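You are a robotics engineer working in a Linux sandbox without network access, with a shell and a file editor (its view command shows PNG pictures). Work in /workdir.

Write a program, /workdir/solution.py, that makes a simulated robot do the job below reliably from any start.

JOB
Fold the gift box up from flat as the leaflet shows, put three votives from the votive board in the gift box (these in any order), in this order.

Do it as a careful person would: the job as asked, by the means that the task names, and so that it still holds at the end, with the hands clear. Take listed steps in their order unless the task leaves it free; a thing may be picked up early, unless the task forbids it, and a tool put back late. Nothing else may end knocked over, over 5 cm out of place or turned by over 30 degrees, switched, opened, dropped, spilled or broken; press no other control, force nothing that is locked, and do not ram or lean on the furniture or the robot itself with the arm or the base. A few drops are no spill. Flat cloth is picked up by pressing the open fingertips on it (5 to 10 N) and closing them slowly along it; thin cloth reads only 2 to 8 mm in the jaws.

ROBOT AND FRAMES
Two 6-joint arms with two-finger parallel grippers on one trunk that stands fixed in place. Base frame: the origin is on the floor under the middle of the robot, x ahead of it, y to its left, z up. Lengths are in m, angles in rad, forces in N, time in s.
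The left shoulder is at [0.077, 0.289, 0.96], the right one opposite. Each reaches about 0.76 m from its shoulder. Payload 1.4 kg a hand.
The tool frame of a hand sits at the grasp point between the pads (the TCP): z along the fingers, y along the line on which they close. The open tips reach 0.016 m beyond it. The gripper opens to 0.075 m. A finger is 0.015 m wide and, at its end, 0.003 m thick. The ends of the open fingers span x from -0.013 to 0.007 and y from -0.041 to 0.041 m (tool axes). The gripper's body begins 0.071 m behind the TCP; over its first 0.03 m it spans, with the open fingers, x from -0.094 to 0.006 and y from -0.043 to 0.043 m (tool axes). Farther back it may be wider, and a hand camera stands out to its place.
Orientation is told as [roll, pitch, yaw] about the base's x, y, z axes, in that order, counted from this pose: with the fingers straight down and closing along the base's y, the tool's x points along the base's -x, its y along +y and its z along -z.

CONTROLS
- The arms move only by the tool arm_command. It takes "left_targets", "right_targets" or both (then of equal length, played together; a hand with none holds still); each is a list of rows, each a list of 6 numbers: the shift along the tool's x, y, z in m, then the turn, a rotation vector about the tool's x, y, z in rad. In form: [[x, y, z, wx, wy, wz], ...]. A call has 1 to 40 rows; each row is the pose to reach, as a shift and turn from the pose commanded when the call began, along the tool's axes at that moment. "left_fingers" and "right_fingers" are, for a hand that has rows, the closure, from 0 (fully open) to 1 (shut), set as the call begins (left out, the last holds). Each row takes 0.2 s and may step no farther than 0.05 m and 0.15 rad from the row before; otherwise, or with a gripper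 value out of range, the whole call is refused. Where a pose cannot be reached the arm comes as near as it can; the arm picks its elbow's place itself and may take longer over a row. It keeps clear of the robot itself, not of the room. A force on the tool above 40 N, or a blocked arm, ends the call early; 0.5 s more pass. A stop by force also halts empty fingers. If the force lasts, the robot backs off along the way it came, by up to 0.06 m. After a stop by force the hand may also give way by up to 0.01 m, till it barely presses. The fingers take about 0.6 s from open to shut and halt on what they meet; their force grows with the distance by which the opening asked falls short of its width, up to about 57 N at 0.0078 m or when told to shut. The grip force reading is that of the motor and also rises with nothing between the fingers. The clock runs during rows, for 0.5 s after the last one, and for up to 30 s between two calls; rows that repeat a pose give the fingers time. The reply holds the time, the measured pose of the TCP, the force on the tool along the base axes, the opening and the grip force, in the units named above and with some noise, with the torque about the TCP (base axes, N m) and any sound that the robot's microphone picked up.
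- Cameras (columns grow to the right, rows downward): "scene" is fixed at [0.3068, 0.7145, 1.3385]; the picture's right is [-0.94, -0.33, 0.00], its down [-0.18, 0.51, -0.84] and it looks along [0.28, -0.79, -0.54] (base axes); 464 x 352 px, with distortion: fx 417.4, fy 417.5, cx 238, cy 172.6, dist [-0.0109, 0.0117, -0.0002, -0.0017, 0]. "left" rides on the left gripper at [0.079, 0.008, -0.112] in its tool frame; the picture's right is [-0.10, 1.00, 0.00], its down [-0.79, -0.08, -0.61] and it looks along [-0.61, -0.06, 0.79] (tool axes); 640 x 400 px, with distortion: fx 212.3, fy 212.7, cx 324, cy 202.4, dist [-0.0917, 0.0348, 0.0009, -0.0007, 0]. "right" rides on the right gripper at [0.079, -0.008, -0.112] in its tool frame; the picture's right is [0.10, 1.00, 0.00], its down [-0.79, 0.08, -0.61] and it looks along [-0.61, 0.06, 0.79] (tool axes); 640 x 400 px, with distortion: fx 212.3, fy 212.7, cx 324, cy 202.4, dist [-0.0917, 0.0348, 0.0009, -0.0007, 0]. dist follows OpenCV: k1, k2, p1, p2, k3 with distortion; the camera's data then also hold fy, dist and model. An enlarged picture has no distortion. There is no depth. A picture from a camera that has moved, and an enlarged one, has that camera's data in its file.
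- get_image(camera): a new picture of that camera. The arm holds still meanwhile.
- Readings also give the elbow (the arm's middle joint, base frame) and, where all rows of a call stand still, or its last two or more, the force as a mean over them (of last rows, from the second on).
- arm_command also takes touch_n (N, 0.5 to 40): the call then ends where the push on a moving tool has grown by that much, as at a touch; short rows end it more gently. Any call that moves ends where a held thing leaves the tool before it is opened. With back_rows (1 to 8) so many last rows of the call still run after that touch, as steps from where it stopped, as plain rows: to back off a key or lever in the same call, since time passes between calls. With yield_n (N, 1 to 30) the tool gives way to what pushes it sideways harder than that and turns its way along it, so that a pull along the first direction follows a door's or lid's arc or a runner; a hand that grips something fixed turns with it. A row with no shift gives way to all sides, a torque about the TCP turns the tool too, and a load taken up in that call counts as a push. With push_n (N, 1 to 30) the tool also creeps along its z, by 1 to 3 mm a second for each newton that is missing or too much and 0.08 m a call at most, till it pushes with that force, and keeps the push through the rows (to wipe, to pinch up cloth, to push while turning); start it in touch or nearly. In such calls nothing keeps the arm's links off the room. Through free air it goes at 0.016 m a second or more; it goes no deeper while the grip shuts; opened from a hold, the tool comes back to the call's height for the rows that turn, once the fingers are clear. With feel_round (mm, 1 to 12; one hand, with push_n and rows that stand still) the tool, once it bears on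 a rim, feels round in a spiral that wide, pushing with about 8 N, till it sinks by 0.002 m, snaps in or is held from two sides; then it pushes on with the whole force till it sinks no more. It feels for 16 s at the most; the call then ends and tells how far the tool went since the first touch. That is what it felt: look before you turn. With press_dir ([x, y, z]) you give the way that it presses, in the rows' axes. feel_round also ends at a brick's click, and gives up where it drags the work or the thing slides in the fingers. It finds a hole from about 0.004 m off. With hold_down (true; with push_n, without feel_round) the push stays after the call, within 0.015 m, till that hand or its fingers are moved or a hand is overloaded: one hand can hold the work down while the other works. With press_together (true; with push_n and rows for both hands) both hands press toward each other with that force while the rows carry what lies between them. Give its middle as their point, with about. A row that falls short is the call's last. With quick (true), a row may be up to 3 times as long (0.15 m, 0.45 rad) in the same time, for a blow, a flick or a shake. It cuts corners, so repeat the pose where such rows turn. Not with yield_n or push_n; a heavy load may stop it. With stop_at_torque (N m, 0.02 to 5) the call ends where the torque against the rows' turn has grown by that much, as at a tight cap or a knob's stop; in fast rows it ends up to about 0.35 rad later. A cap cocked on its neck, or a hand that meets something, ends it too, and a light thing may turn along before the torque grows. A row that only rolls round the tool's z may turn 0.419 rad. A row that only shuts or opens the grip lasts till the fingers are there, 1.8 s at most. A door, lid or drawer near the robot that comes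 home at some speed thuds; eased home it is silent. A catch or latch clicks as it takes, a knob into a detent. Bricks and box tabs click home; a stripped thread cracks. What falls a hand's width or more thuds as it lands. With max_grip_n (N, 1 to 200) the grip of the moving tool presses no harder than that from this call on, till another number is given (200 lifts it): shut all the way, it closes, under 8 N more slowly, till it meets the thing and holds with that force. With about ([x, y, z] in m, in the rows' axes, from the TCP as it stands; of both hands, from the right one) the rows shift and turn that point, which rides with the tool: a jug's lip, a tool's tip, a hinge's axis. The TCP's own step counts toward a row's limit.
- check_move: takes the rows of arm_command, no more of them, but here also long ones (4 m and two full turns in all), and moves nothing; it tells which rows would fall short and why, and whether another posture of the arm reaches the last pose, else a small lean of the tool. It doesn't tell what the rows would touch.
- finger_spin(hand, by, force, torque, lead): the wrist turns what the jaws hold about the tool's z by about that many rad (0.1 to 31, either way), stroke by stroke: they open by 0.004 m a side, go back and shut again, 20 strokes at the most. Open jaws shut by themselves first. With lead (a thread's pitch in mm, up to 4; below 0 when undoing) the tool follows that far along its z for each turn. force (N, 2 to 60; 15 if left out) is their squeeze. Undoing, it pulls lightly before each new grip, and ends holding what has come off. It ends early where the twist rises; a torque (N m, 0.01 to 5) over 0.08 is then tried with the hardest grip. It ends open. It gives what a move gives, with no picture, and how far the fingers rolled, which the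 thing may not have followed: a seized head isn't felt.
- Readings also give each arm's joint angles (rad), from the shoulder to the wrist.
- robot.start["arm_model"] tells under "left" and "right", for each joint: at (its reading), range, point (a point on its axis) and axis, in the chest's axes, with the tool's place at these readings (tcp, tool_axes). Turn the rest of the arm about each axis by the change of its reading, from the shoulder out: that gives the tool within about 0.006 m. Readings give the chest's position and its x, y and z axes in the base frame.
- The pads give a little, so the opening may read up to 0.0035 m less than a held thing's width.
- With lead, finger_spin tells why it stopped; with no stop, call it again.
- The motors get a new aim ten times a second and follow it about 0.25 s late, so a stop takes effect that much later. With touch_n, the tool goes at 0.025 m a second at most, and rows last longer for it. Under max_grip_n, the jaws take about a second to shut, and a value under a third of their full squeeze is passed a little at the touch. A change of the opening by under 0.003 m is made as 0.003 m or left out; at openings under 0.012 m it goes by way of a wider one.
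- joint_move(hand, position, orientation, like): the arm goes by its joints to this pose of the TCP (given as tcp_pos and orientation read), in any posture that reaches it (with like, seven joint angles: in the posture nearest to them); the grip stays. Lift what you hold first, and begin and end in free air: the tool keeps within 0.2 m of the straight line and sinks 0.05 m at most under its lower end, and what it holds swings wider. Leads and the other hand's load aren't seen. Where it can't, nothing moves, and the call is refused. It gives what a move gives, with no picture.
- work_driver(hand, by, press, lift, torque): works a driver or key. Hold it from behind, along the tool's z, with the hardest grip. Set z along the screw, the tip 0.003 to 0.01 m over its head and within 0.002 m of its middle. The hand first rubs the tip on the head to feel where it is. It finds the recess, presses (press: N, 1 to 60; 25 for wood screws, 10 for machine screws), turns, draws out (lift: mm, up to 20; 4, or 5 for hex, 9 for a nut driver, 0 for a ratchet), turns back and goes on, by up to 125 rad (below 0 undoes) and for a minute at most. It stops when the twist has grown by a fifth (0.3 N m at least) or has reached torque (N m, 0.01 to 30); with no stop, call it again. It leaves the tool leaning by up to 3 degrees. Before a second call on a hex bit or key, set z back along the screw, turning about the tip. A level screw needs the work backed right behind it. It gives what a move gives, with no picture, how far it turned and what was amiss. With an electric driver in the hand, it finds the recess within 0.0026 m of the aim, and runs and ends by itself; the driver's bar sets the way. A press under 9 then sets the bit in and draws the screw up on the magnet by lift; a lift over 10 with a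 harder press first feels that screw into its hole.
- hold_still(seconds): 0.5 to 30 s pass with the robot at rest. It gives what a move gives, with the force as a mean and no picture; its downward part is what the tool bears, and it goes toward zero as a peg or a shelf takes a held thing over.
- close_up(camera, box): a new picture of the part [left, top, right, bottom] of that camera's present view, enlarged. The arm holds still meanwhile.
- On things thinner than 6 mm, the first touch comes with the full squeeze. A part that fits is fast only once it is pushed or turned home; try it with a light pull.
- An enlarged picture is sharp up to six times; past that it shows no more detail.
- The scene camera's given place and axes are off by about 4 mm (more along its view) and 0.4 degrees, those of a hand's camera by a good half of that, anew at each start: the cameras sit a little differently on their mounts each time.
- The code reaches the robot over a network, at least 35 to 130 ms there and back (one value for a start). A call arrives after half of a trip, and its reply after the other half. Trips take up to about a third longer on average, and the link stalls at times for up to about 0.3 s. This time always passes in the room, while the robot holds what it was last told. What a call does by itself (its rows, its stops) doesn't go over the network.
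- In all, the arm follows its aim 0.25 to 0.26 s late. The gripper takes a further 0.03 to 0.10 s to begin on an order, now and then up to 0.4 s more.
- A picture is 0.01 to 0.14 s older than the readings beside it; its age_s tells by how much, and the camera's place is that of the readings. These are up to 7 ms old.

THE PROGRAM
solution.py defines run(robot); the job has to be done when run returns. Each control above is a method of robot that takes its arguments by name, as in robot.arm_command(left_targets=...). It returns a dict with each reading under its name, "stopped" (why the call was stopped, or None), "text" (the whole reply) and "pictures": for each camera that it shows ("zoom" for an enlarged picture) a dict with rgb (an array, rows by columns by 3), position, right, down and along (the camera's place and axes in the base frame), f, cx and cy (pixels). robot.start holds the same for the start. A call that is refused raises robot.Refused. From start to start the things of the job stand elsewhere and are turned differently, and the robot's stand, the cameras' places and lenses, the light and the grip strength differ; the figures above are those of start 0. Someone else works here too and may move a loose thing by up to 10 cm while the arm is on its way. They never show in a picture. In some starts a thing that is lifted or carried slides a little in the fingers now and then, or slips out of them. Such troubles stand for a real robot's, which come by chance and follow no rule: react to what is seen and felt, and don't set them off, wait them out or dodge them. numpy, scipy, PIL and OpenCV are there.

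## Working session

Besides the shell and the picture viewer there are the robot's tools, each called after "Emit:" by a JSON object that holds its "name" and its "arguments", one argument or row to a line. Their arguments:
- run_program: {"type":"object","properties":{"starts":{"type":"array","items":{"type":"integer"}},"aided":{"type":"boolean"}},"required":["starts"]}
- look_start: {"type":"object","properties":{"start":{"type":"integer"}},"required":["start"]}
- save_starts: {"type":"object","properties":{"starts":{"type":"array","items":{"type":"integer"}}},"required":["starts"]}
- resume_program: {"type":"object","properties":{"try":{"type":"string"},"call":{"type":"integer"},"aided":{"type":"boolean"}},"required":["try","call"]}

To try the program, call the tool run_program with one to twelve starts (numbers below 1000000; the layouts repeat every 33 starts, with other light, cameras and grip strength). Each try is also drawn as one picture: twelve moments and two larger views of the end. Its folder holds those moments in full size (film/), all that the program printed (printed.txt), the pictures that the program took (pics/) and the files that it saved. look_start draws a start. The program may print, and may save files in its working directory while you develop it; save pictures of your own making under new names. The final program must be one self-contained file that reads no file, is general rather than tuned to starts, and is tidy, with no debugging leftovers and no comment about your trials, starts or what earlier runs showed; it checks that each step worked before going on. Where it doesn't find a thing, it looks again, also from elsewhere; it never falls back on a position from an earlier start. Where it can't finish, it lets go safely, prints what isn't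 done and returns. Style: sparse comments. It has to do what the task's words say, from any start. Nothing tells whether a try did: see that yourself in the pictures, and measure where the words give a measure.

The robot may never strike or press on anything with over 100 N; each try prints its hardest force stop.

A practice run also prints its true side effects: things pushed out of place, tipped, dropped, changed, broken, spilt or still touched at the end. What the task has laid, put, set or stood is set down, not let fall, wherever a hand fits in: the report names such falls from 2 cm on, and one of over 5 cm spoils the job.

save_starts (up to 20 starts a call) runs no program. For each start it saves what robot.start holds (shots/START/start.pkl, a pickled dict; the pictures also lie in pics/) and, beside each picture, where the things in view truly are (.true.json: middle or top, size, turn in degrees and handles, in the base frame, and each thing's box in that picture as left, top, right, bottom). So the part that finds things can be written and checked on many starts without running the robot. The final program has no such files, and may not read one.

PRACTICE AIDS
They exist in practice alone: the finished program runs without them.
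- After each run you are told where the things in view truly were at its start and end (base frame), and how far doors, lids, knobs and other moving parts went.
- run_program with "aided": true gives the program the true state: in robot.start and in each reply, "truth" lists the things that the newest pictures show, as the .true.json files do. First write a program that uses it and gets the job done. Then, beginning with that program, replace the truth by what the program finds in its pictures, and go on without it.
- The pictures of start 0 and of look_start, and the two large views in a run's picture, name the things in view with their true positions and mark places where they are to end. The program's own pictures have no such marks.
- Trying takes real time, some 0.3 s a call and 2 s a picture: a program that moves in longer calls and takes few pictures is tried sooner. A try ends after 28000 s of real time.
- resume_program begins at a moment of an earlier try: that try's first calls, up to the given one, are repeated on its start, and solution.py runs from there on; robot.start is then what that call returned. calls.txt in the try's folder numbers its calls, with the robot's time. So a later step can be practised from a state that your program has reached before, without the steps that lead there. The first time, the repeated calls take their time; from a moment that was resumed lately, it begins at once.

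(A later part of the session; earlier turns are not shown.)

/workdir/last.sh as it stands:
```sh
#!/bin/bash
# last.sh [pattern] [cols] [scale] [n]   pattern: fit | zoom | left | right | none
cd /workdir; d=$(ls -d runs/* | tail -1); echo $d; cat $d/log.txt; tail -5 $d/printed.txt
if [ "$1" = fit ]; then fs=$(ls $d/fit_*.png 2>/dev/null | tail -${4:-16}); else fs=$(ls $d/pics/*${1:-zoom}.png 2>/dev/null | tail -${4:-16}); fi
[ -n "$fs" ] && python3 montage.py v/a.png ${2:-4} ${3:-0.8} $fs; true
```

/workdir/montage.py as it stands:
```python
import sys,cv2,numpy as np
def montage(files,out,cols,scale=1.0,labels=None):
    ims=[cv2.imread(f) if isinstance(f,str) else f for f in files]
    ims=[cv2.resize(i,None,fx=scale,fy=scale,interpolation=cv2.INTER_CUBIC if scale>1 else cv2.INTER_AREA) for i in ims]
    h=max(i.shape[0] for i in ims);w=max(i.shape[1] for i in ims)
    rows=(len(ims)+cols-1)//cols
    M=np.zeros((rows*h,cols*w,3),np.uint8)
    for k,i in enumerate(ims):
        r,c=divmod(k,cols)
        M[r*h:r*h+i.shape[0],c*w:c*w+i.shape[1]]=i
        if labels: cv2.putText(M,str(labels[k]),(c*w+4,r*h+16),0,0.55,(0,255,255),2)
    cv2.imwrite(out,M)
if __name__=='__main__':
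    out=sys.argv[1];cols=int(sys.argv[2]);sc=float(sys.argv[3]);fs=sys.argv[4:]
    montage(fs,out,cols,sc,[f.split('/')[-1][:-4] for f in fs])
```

```bash
cd /workdir; ./last.sh fit 3 0.9 3
```

```text
runs/032_start12
stroke 0 -40 3 27
press: +[-39.3 -42.9 1.9] -[-39.1 -117.7 -1.4] al 2.5 w 74.9 N 0 F [-2  1 19]  box 0.442 0.194 -88
shut: +[-41.0 -43.2 1.3] -[-40.7 -112.1 -1.5] al 2.3 w 68.9 N 6 F [ 1 -4 25]  box 0.441 0.194 -88
roll: +[-40.8 -41.8 1.8] -[-40.7 -98.6 30.4] al -26.7 w 63.6 N 8 F [ 0 -7 24] fw=39 box 0.441 0.194 -88
off: +[-41.9 -45.4 73.5] -[-42.0 -120.1 79.2] al -4.3 w 74.9 N 0 F [0 1 0] fw=14 box 0.443 0.194 -88
  look#21 l 112 0.457 0.197 0.745 -86.9 w-=14~5 | T fw=14 box 0.443 0.194 -88
stroke 14 -40 3 27
press: +[-40.5 -41.1 1.4] -[-40.0 -115.7 -1.7] al 2.4 w 74.6 N 0 F [-1  0 17] fw=14 box 0.443 0.194 -88
shut: +[-41.6 -42.3 0.8] -[-41.2 -113.3 -1.8] al 2.1 w 71.0 N 9 F [ 1 -5 25] fw=14 box 0.442 0.194 -88
roll: +[-40.9 -43.0 2.2] -[-41.0 -97.4 29.7] al -26.7 w 61.0 N 8 F [ 1 -6 23] fw=54 box 0.442 0.194 -88
off: +[-39.8 -44.2 73.6] -[-39.8 -118.9 78.9] al -4.1 w 74.9 N 0 F [0 3 0] fw=24 box 0.443 0.194 -88
  look#31 l 113 0.457 0.197 0.745 -87.0 w-=26~6 | T fw=24 box 0.443 0.194 -88
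stroke 26 -40 3 27
press: +[-40.1 -41.3 1.0] -[-39.8 -113.0 -1.8] al 2.2 w 71.8 N 0 F [ 0 -1 16] fw=24 box 0.443 0.194 -88
shut: +[-41.8 -45.1 0.5] -[-41.6 -109.9 -1.0] al 1.3 w 64.8 N 12 F [ 1 -6 25] fw=25 box 0.443 0.194 -88
roll: +[-41.2 -45.7 1.6] -[-41.5 -94.2 25.4] al -26.1 w 54.0 N 8 F [ 0 -6 24] fw=63 box 0.443 0.194 -88
off: +[-40.8 -40.3 72.6] -[-40.8 -115.0 78.1] al -4.2 w 74.9 N 0 F [0 2 0] fw=28 box 0.446 0.194 -88
  look#40 l 110 0.458 0.197 0.745 -87.2 w-=29~4 | T fw=28 box 0.446 0.194 -88
stroke 29 -40 3 27
press: +[-38.7 -41.1 1.3] -[-38.4 -110.6 -1.7] al 2.5 w 69.6 N 0 F [-1  0 18] fw=28 box 0.446 0.194 -88
shut: +[-39.6 -41.6 0.7] -[-39.4 -106.9 -1.6] al 2.0 w 65.3 N 5 F [ 0 -6 26] fw=29 box 0.445 0.194 -88
roll: +[-38.8 -39.4 1.6] -[-38.8 -76.2 17.9] al -24.0 w 40.3 N 0 F [ 0 -6 22] fw=89 box 0.445 0.194 -88
off: +[-41.2 -40.6 74.0] -[-41.2 -103.3 78.7] al -4.2 w 62.9 N 0 F [1 2 1] fw=43 box 0.459 0.193 -90
  look#51 l 107 0.470 0.196 0.745 -88.9 w-=45 | T fw=43 box 0.459 0.193 -90
stroke 45 -40 3 15
press: +[-38.8 -38.4 1.8] -[-39.5 -101.0 -1.1] al 2.6 w 62.6 N 0 F [ 1  1 17] fw=43 box 0.459 0.193 -90
shut: +[-39.8 -41.3 1.1] -[-40.3 -85.1 -1.4] al 3.3 w 43.9 N 6 F [ 1 -2 23] fw=60 box 0.457 0.193 -90
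roll: +[-39.2 -38.8 2.2] -[-39.4 -62.9 7.6] al -12.5 w 24.7 N 0 F [ 0 -7 24] fw=97 box 0.457 0.193 -90
close: +[-39.4 -39.5 2.7] -[-39.5 -58.2 7.8] al -15.3 w 19.4 N 18 F [ 2 -7 20] fw=110 box 0.457 0.193 -90
close: +[-40.2 -52.6 3.1] -[-40.3 -58.8 5.1] al -17.4 w 6.5 N 6 F [ 2 -5 19] fw=108 box 0.458 0.193 -90
close: +[-39.6 -56.2 3.4] -[-39.6 -58.5 4.0] al -15.8 w 2.4 N 20 F [ 2 -1 18] fw=106 box 0.459 0.193 -90
off: +[-38.4 -36.1 76.1] -[-38.3 -60.6 77.3] al -2.8 w 24.5 N 0 F [0 3 0] fw=58 box 0.474 0.195 -90
  look#64 l 98 0.482 0.197 0.746 -89.2 w-=62 | T fw=58 box 0.474 0.195 -90
stroke 62 -40 3 15
press: +[-39.8 -41.1 0.6] -[-40.1 -89.6 -1.7] al 2.8 w 48.5 N 0 F [ 2  0 20] fw=58 box 0.474 0.195 -90
shut: +[-39.2 -41.0 0.7] -[-39.5 -70.2 -1.2] al 3.7 w 29.3 N 1 F [ 1 -3 22] fw=73 box 0.474 0.195 -90
roll: +[-38.0 -36.4 2.1] -[-38.2 -53.4 6.0] al -12.9 w 17.5 N 8 F [ 1 -7 24] fw=104 box 0.476 0.194 -90
close: +[-38.1 -47.2 3.3] -[-38.1 -53.6 5.3] al -17.3 w 6.7 N 7 F [ 0 -6 19] fw=108 box 0.477 0.194 -90
close: +[-37.8 -50.8 3.3] -[-37.8 -53.1 4.0] al -16.1 w 2.4 N 20 F [ 1 -1 17] fw=106 box 0.478 0.194 -90
off: +[-38.0 -33.4 77.1] -[-38.0 -57.9 78.3] al -2.8 w 24.5 N 0 F [0 3 0] fw=60 box 0.488 0.196 -91
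  look#76 l 98 0.494 0.199 0.746 -89.6 w-=63 | T fw=60 box 0.488 0.196 -91
stroke 63 -40 3 15
press: +[-39.4 -40.6 0.7] -[-39.7 -88.1 -1.4] al 2.6 w 47.5 N 0 F [-1 -3 17] fw=60 box 0.488 0.196 -91
shut: +[-40.9 -40.9 0.7] -[-41.1 -60.2 -0.7] al 4.3 w 19.4 N 6 F [ 1 -1 21] fw=84 box 0.488 0.196 -91
roll: +[-40.3 -38.2 2.5] -[-40.4 -54.5 6.6] al -14.1 w 16.8 N 8 F [ 1 -8 24] fw=106 box 0.488 0.196 -91
  TEXT stopped in row 1 (left hand): the force on the tool passed its limit at 40 N (the readings are from after the stop); the commanded pose is now the measured one
close: +[-41.1 -49.6 5.8] -[-41.1 -57.0 8.1] al -17.4 w 7.7 N 2 F [-2  1  3] fw=99 box 0.494 0.196 -91
close: +[-39.8 -48.5 3.7] -[-39.8 -50.8 4.3] al -14.4 w 2.4 N 22 F [ 0  0 20] fw=104 box 0.493 0.196 -91
off: +[-39.4 -33.0 74.5] -[-39.3 -57.5 75.5] al -2.3 w 24.5 N 0 F [0 2 0] fw=60 box 0.505 0.197 -91
  look#87 l 97 0.510 0.199 0.747 -89.9 w-=63 | T fw=60 box 0.505 0.197 -91
stroke 63 -40 3 15
press: +[-37.6 -34.2 2.3] -[-38.0 -82.3 -0.9] al 3.7 w 48.2 N 0 F [ 1  0 17] fw=60 box 0.506 0.196 -91
shut: +[-37.3 -38.9 0.8] -[-37.6 -65.7 -1.0] al 3.8 w 26.9 N 0 F [ 0 -3 23] fw=78 box 0.505 0.196 -91
roll: +[-37.7 -35.0 3.3] -[-37.8 -55.4 8.0] al -13.2 w 20.9 N 7 F [ 0 -8 24] fw=105 box 0.505 0.196 -91
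close: +[-37.7 -42.8 4.0] -[-37.8 -54.3 7.5] al -16.8 w 12.0 N 6 F [ 1 -6 19] fw=107 box 0.506 0.196 -91
close: +[-37.2 -48.4 4.1] -[-37.2 -50.7 4.8] al -16.0 w 2.4 N 22 F [ 2 -1 19] fw=106 box 0.510 0.196 -91
off: +[-39.6 -32.6 75.1] -[-39.5 -57.1 76.2] al -2.5 w 24.5 N 0 F [1 3 0] fw=61 box 0.519 0.199 -92
  look#101 l 96 0.523 0.201 0.747 -90.8 w-=64 | T fw=61 box 0.519 0.199 -92
stroke 64 -40 3 15
press: +[-37.0 -35.4 1.9] -[-37.3 -82.6 -1.2] al 3.7 w 47.3 N 0 F [-1 -1 19] fw=61 box 0.519 0.199 -92
shut: +[-37.9 -39.5 0.7] -[-38.1 -63.4 -1.0] al 4.1 w 24.0 N 1 F [ 1 -4 22] fw=81 box 0.519 0.199 -91
roll: +[-38.4 -36.1 2.8] -[-38.5 -54.5 7.4] al -14.1 w 19.0 N 9 F [ 0 -9 24] fw=106 box 0.519 0.199 -91
close: +[-38.0 -49.1 4.1] -[-38.0 -51.9 4.9] al -17.3 w 2.9 N 10 F [ 1 -6 19] fw=106 box 0.523 0.198 -92
off: +[-40.1 -31.6 71.1] -[-40.0 -57.0 72.0] al -2.0 w 25.4 N 0 F [-1  2  1] fw=61 box 0.536 0.199 -93
  look#114 l 95 0.539 0.200 0.747 -91.8 w-=65 | T fw=61 box 0.536 0.199 -93
stroke 65 -40 3 15
press: +[-37.9 -36.1 1.5] -[-38.3 -82.3 -1.4] al 3.6 w 46.3 N 0 F [ 0 -1 18] fw=52 box 0.546 0.192 -97
shut: +[-38.6 -39.4 0.4] -[-38.8 -56.0 -1.0] al 4.7 w 16.6 N 0 F [ 0 -4 22] fw=76 box 0.545 0.192 -97
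roll: +[-36.6 -28.3 3.1] -[-36.6 -30.6 3.5] al -11.3 w 2.4 N 20 F [ 0 -8 23] fw=100 box 0.560 0.192 -93
close: +[-37.1 -30.4 0.6] -[-37.1 -32.9 1.3] al -15.8 w 2.6 N 22 F [ 1 -8 18] fw=103 box 0.561 0.192 -93
off: +[-40.4 -39.2 76.3] -[-40.4 -63.7 77.7] al -3.3 w 24.5 N 0 F [1 3 1] fw=61 box 0.543 0.198 -93
  look#127 l 107 0.547 0.199 0.747 -92.2 w-=64 | T fw=61 box 0.543 0.198 -93
CHECK front call 127
```

View /workdir/v/a.png

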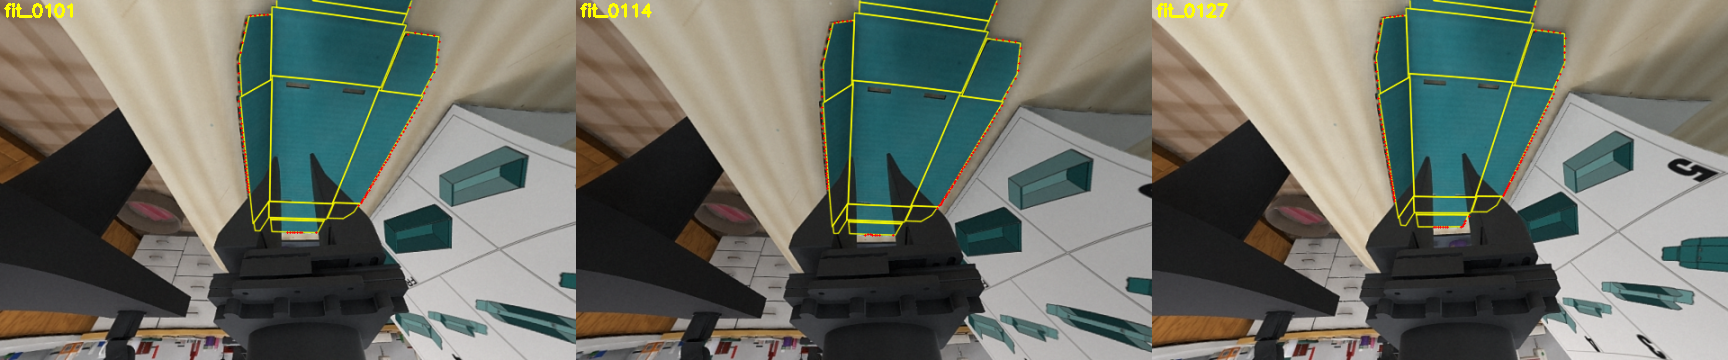

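```bash
cd /workdir; ls; ls src runs; wc -l src/*.py
```

```text
__pycache__
body.py
body2.py
bodyBF.pkl
cal.py
cal2.py
cal3.py
cal4.py
caldata.pkl
fr.py
last.sh
layout.py
mk.sh
montage.py
old
pics
reach.py
runs
shots
solution.py
src
start0
tools.py
v
vt.py
vt1.py
runs:
003_start10
004_start23
005_start23
005_start56
006_start7
007_start23
008_start23
009_start23
010_start23
011_start23
012_start23
013_start23
014_start23
015_start23
016_start23
017_start21
018_start21
019_start21
020_start21
021_start21
022_start21
023_start21
024_start21
025_start21
025_start45
025_start9
026_start21
027_start21
028_start12
029_start12
030_start12
031_start12
032_start12

src:
arm.py
base.py
box.py
dev.py
e15.py
e16.py
e17.py
e18.py
e19.py
flat.py
job.py
  160 src/arm.py
  120 src/base.py
  224 src/box.py
   64 src/dev.py
   30 src/e15.py
   28 src/e16.py
   22 src/e17.py
   22 src/e18.py
    3 src/e19.py
   76 src/flat.py
  103 src/job.py
  852 total
```

```bash
cd /workdir; cat src/base.py src/box.py
```

```text
import numpy as np
import cv2
from scipy.spatial.transform import Rotation as Rot

DOWN = np.diag([-1.0, 1.0, -1.0])
SIDES = ("left", "right")


def unit(v):
    v = np.asarray(v, float)
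    return v / np.linalg.norm(v)


def pose(R=np.eye(3), p=(0, 0, 0)):
    T = np.eye(4)
    T[:3, :3] = R
    T[:3, 3] = p
    return T


def inv(T):
    return pose(T[:3, :3].T, -T[:3, :3].T @ T[:3, 3])


def rot(v):
    return cv2.Rodrigues(np.asarray(v, float).reshape(3, 1))[0]


def rotvec(R):
    return Rot.from_matrix(R).as_rotvec()


def apply(T, pts):
    return np.asarray(pts, float) @ T[:3, :3].T + T[:3, 3]


def rpy(r, p, y):
    return Rot.from_euler("xyz", [r, p, y]).as_matrix() @ DOWN


def between(A, B, s):
    R = A[:3, :3] @ rot(s * rotvec(A[:3, :3].T @ B[:3, :3]))
    return pose(R, A[:3, 3] + s * (B[:3, 3] - A[:3, 3]))


class Cam:
    def __init__(self, pic):
        self.rgb = np.ascontiguousarray(pic["rgb"])
        R = np.array([pic["right"], pic["down"], pic["along"]], float).T
        u, _, vt = np.linalg.svd(R)
        self.T = pose(u @ vt, pic["position"])
        self.f = np.array([pic["f"], pic.get("fy", pic["f"])])
        self.c = np.array([pic["cx"], pic["cy"]])
        self.dist = np.array(pic.get("dist", np.zeros(5)), float)
        self.h, self.w = self.rgb.shape[:2]

    def pixels(self, q):
        z = np.maximum(q[..., 2], 1e-4)
        x, y = q[..., 0] / z, q[..., 1] / z
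        k1, k2, p1, p2, k3 = self.dist
        r2 = np.minimum(x * x + y * y, 6.0)
        g = 1 + r2 * (k1 + r2 * (k2 + r2 * k3))
        xd = x * g + 2 * p1 * x * y + p2 * (r2 + 2 * x * x)
        yd = y * g + p1 * (r2 + 2 * y * y) + 2 * p2 * x * y
        return np.stack([xd, yd], -1) * self.f + self.c

    def project(self, pts, T=None):
        return self.pixels(apply(inv(self.T if T is None else T), pts))

    def rays(self, px):
        K = np.array([[self.f[0], 0, self.c[0]], [0, self.f[1], self.c[1]], [0, 0, 1]])
        px = np.asarray(px, float).reshape(-1, 1, 2)
        stop = (cv2.TERM_CRITERIA_COUNT, 30, 0)
        n = cv2.undistortPointsIter(px, K, self.dist, None, None, stop).reshape(-1, 2)
        return np.c_[n, np.ones(len(n))]

    def on_level(self, px, z, T=None):
        T = self.T if T is None else T
        d = self.rays(px) @ T[:3, :3].T
        return T[:3, 3] + d * ((z - T[2, 3]) / d[:, 2])[:, None]


class Chain:
    """Forward and inverse kinematics of one arm from the given joint model."""

    def __init__(self, model, chest):
        keep = [i for i, a in enumerate(model["axis"]) if np.linalg.norm(a) > 0.5]
        self.keep = keep
        self.at = np.array(model["at"])[keep]
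        self.range = np.array(model["range"])[keep]
        self.axis = np.array([unit(model["axis"][i]) for i in keep])
        self.point = np.array(model["point"])[keep] + chest
        u, _, vt = np.linalg.svd(np.array(model["tool_axes"]).T)
        self.tool = pose(u @ vt, np.array(model["tcp"]) + chest)

    def forward(self, q):
        T = np.eye(4)
        axes, points = [], []
        for a, p, d in zip(self.axis, self.point, q - self.at):
            axes.append(T[:3, :3] @ a)
            points.append(apply(T, p))
            R = rot(a * d)
            T = T @ pose(R, p - R @ p)
        return T @ self.tool, np.array(axes), np.array(points)

    def solve(self, goal, q, margin=0.03, weight=0.05):
        """Nearest joints to q for the pose, and the miss; at a limit the turn gives way first."""
        low, high = self.range[:, 0] + margin, self.range[:, 1] - margin
        q = np.clip(q, low, high)
        for _ in range(40):
            T, axes, points = self.forward(q)
            e = np.r_[goal[:3, 3] - T[:3, 3], weight * rotvec(goal[:3, :3] @ T[:3, :3].T)]
            J = np.c_[np.cross(axes, T[:3, 3] - points), weight * axes].T
            for _ in range(2):
                dq = np.linalg.solve(J.T @ J + (1e-6 + 0.02 * e @ e + 0.002 * np.linalg.norm(e)) * np.eye(6), J.T @ e)
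                J = J * ~((q <= low) & (dq < 0) | (q >= high) & (dq > 0))
            if np.linalg.norm(e) < 2e-5 or np.abs(dq).max() < 1e-4:
                break
            q = np.clip(q + dq / max(1, np.abs(dq).max() / 0.4), low, high)
        return q, np.linalg.norm(e)


HALF = 0.0014


def blank():
    """The panels as {name: (parent, hinge point, hinge axis, outline)}, drawn flat in the box frame."""
    def strip(u0, v0, u1, v1):
        return [(u0, -v0), (u1, -v1), (u1, v1), (u0, v0)]

    parts = {"base": (None, (0, 0), (1, 0), strip(-103.1, 56.5, 103.1, 56.5))}
    ear = np.array([(99.8, 59.5), (151.7, 59.5), (151.7, 92), (128, 106.2), (99.8, 107.4)])
    for s in (-1, 1):
        parts["wall", s] = ("base", (0, s * 56.5), (s, 0), np.add(strip(-99.8, 26.45, 99.8, 26.45), (0, s * 82.95)))
        for e in (-1, 1):
            parts["ear", s, e] = (("wall", s), (e * 99.8, 0), (0, -e), ear * (e, s))
    for e in (-1, 1):
        parts["outer", e] = ("base", (e * 103.1, 0), (0, -e), strip(e * 103.1, 57.9, e * 156.2, 57.9))
        parts["top", e] = (("outer", e), (e * 156.2, 0), (0, -e), strip(e * 156.2, 54.2, e * 163.1, 54.2))
        parts["inner", e] = (("top", e), (e * 163.1, 0), (0, -e), strip(e * 163.1, 54.2, e * 212.8, 51))
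    return {k: (parent, np.r_[np.divide(at, 1000), HALF], np.r_[axis, 0.0],
                np.c_[np.divide(outline, 1000), np.full(len(outline), HALF)])
            for k, (parent, at, axis, outline) in parts.items()}


PANELS = blank()
NAMES = list(PANELS)
CREASE = {k: 3 + i for i, k in enumerate(NAMES) if i}
PLACE = [0, 1, 3]
OFFSET = {"left": slice(16, 22), "right": slice(28, 34)}
MOUNT = {"left": slice(22, 28), "right": slice(34, 40)}
PLAY = slice(40, 46)


def rim_points(step=0.005):
    """Points along all panel edges: panel index, place, direction, outward normal."""
    rows = []
    for i, (name, (_, _, _, outline)) in enumerate(PANELS.items()):
        for a, b in zip(outline, np.roll(outline, -1, 0)):
            length, d = np.linalg.norm(b - a), unit(b - a)
            n = np.cross(d, (0, 0, 1))
            n *= np.sign(n @ (a - outline.mean(0)))
            for s in np.linspace(0.004, length - 0.004, int(length / step) - 1) if length > 0.012 else []:
                p = a + d * s
                if abs(p[0]) < 0.21 or not 0.017 < abs(p[1]) < 0.043:
                    rows.append(np.r_[i, p, d, n])
    rows = np.array(rows)
    return rows[:, 0].astype(int), rows[:, 1:4], rows[:, 4:7], rows[:, 7:]


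RIM = rim_points()
PRISMS = [np.vstack([o + (0, 0, HALF), o - (0, 0, HALF)]) for _, _, _, o in PANELS.values()]
CARRIES = np.eye(len(NAMES), dtype=bool)
for _i, _name in enumerate(NAMES[1:], 1):
    CARRIES[:, _i] |= CARRIES[:, NAMES.index(PANELS[_name][0])]


def box_frame(x):
    return pose(rot((0, 0, x[3])), x[:3])


def panel_frames(x):
    frames = {"base": box_frame(x)}
    for name in NAMES[1:]:
        parent, at, axis, _ = PANELS[name]
        R = rot(axis * x[CREASE[name]])
        frames[name] = frames[parent] @ pose(R, at - R @ at)
    return np.array(list(frames.values()))


def sample(img, px):
    px = px.astype(np.float32)
    return cv2.remap(img, px[..., 0], px[..., 1], cv2.INTER_LINEAR, borderMode=cv2.BORDER_REPLICATE)


class View:
    """A hand camera's picture, with the joints at which it was taken."""
    SIZE, FOCAL, MIDDLE = (500, 760), 210.0, np.array([380.0, 250.0])

    def __init__(self, cam, arm):
        self.cam, self.arm, self.q = cam, arm, arm.q.copy()
        a = cv2.GaussianBlur(cam.rgb.astype(np.float32), (0, 0), 0.7)
        self.light = a.mean(2)
        self.tint = 0.6 * a[..., 1] + 0.4 * a[..., 2] - a[..., 0]
        self.teal = (self.tint > 0.3 * a[..., 1] + 4) & (a[..., 1] > 0.75 * a[..., 2])
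        bright = self.light > 0.42 * np.percentile(self.light, 85)
        vote = np.where(self.teal, 1.0, -1.0 * bright).astype(np.float32)
        grid = (np.dstack(np.mgrid[:self.SIZE[0], :self.SIZE[1]][::-1]) - self.MIDDLE) / self.FOCAL
        px = cam.pixels(np.dstack([grid, np.ones(self.SIZE)])).astype(np.float32)
        self.vote = cv2.remap(vote, px[..., 0], px[..., 1], cv2.INTER_LINEAR)

    def place(self, x):
        side = self.arm.side
        T, axes, points = self.arm.chain.forward(self.q + x[OFFSET[side]] + x[PLAY])
        m = x[MOUNT[side]]
        return T @ self.arm.camera @ pose(rot(m[3:]), m[:3]), axes, points

    def plain(self, q):
        return np.clip(q[..., :2] / np.maximum(q[..., 2:], 0.005) * self.FOCAL + self.MIDDLE, -2e4, 2e4)

    def draw(self, frames):
        mask = np.zeros(self.SIZE, np.uint8)
        for T, prism in zip(frames, PRISMS):
            hull = cv2.convexHull(np.round(self.plain(apply(T, prism)) * 8).astype(np.int32))
            cv2.fillConvexPoly(mask, hull, 1, shift=3)
        return mask

    def overlap(self, x, to_camera):
        mask = self.draw(to_camera @ panel_frames(x))
        return cv2.mean(self.vote, mask)[0] * cv2.countNonZero(mask)

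    def edges(self, x, reach):
        """Where the box's outline shows within reach pixels of the model's: panel, flat point, normal, pixel."""
        frames = inv(self.place(x)[0]) @ panel_frames(x)
        panel, p, d, n = RIM
        R, cam = frames[panel, :3, :3], self.cam
        q = np.einsum("nij,nj->ni", R, p) + frames[panel, :3, 3]
        across = np.cross(q, np.einsum("nij,nj->ni", R, d))
        across *= np.sign(np.einsum("ni,nij,nj->n", across, R, n))[:, None] / np.linalg.norm(across, axis=1)[:, None]
        face = np.sign((across * R[:, :, 2]).sum(1))[:, None] * HALF
        p, q = p + face * (0, 0, 1), q + face * R[:, :, 2]
        beyond = np.round(self.plain(q + across * q[:, 2:] * 2.5 / self.FOCAL)).astype(int)
        beyond = np.clip(beyond, 0, np.array(self.SIZE[::-1]) - 1)
        px = cam.pixels(q)
        keep = (self.draw(frames)[beyond[:, 1], beyond[:, 0]] == 0) & (q[:, 2] > 0.04)
        keep &= (np.abs(q[:, :2]) < 1.9 * q[:, 2:]).all(1) & (px > 4).all(1) & (px < (cam.w - 5, cam.h - 5)).all(1)
        if not keep.any():
            return panel[keep], p[keep], px[keep], px[keep]
        along = cam.pixels(q + np.einsum("nij,nj->ni", R, d) * 5e-4) - px
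        normal = along[:, ::-1] * (1, -1) / (np.linalg.norm(along, axis=1)[:, None] + 1e-9)
        normal *= np.sign((normal * (cam.pixels(q + across * 5e-4) - px)).sum(1))[:, None]
        panel, p, px, normal = panel[keep], p[keep], px[keep], normal[keep]
        s = np.arange(-reach - 4, reach + 4.01, 0.5)
        line = px[:, None] + s[None, :, None] * normal[:, None]
        tint, light = sample(self.tint, line), sample(self.light, line)
        drop = tint[:, :-4] - tint[:, 4:]
        i, k = np.arange(len(px)), drop[:, 6:-6].argmax(1) + 6
        a, b, c = drop[i, k - 1], drop[i, k], drop[i, k + 1]
        hit = px + normal * (s[k + 2] + 0.5 * np.clip(0.5 * (a - c) / np.minimum(a - 2 * b + c, -1e-6), -1, 1))[:, None]
        inside, outside = tint[i, k - 6], tint[i, k + 10]
        ok = (b > 8) & (inside > 12) & (outside < 0.15 * inside) & (light[i, k + 10] > 1.1 * light[i, k - 6] + 8)
        ok &= (hit > 4).all(1) & (hit < (cam.w - 5, cam.h - 5)).all(1)
        return panel[ok], p[ok], normal[ok], hit[ok]

    def misfit(self, x, panel, p, normal, hit):
        """Pixel distances of the matched edge points and their derivatives by the state."""
        C, axes, points = self.place(x)
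        frames = panel_frames(x)
        w = np.einsum("nij,nj->ni", frames[panel, :3, :3], p) + frames[panel, :3, 3]
        q = apply(inv(C), w)
        px = self.cam.pixels(q)
        slope = np.stack([((self.cam.pixels(q + e) - px) * normal).sum(1) for e in np.eye(3) * 1e-5], 1) / 1e-5
        g = slope @ C[:3, :3].T
        turn = lambda axis, at: (np.cross(axis, w - at) * g).sum(1)
        J = np.zeros((len(w), len(x)))
        J[:, :3], J[:, 3] = g, turn((0, 0, 1), x[:3])
        for i, name in enumerate(NAMES[1:], 1):
            _, at, axis, _ = PANELS[name]
            J[:, CREASE[name]] = turn(frames[i, :3, :3] @ axis, apply(frames[i], at)) * CARRIES[i, panel]
        side = self.arm.side
        J[:, OFFSET[side]] = J[:, PLAY] = -np.stack([turn(a, at) for a, at in zip(axes, points)], 1)
        J[:, MOUNT[side]] = -np.c_[slope, np.cross(q, slope)]
        return ((px - hit) * normal).sum(1), J


class Belief:
    """Gaussian estimate of the box's place and creases and of both arms' joint offsets and camera mounts."""

    def __init__(self):
        arm = np.r_[np.full(6, 0.03), 0.002, 0.002, 0.003, np.full(3, 0.005)]
        self.x = np.zeros(46)
        self.cov = np.diag(np.r_[0.1, 0.1, 0.01, 1.0, np.full(12, 0.003), arm, arm, np.full(6, 0.003)] ** 2)

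    @property
    def frame(self):
        return box_frame(self.x)

    def angle(self, *name):
        return np.degrees(self.x[CREASE[name]])

    def forget(self, index, sigma):
        index = np.arange(len(self.x))[index]
        self.cov[index, :] = self.cov[:, index] = 0
        self.cov[index, index] = np.square(sigma)

    def expect(self, name, degrees, spread):
        self.x[CREASE[name]] = np.radians(degrees)
        self.forget([CREASE[name]], np.radians(spread))

    def climb(self, view, x, index, steps, rounds=4):
        """Pattern search for the state whose silhouette covers the most teal."""
        to_camera = inv(view.place(x)[0])
        best, steps = view.overlap(x, to_camera), np.array(steps, float)
        for _ in range(rounds):
            for _ in range(12):
                before = best
                for i, step in zip(index, steps):
                    for sign in (1, -1):
                        y = x.copy()
                        y[i] += sign * step
                        score = view.overlap(y, to_camera)
                        if score > best + 2:
                            x, best = y, score
                            break
                if best == before:
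                    break
            steps /= 2
        return x, best

    def refine(self, view, x, reaches):
        """Edge fit from x. Returns the state, its covariance and the number of edge points that agree."""
        info = np.linalg.inv(self.cov)
        H, r = info, np.zeros(0)
        for reach in reaches:
            match = view.edges(x, reach)
            if len(match[0]) < 12:
                return x, self.cov, 0
            scale = max(0.6, reach / 6)
            for _ in range(3):
                r, J = view.misfit(x, *match)
                weight = 1 / (1 + (r / scale) ** 2) / (2 * scale) ** 2
                H = info + J.T @ (J * weight[:, None])
                x = x - np.linalg.solve(H, info @ (x - self.x) + J.T @ (weight * r))
        return x, np.linalg.inv(H), int((np.abs(r) < 1).sum())
```

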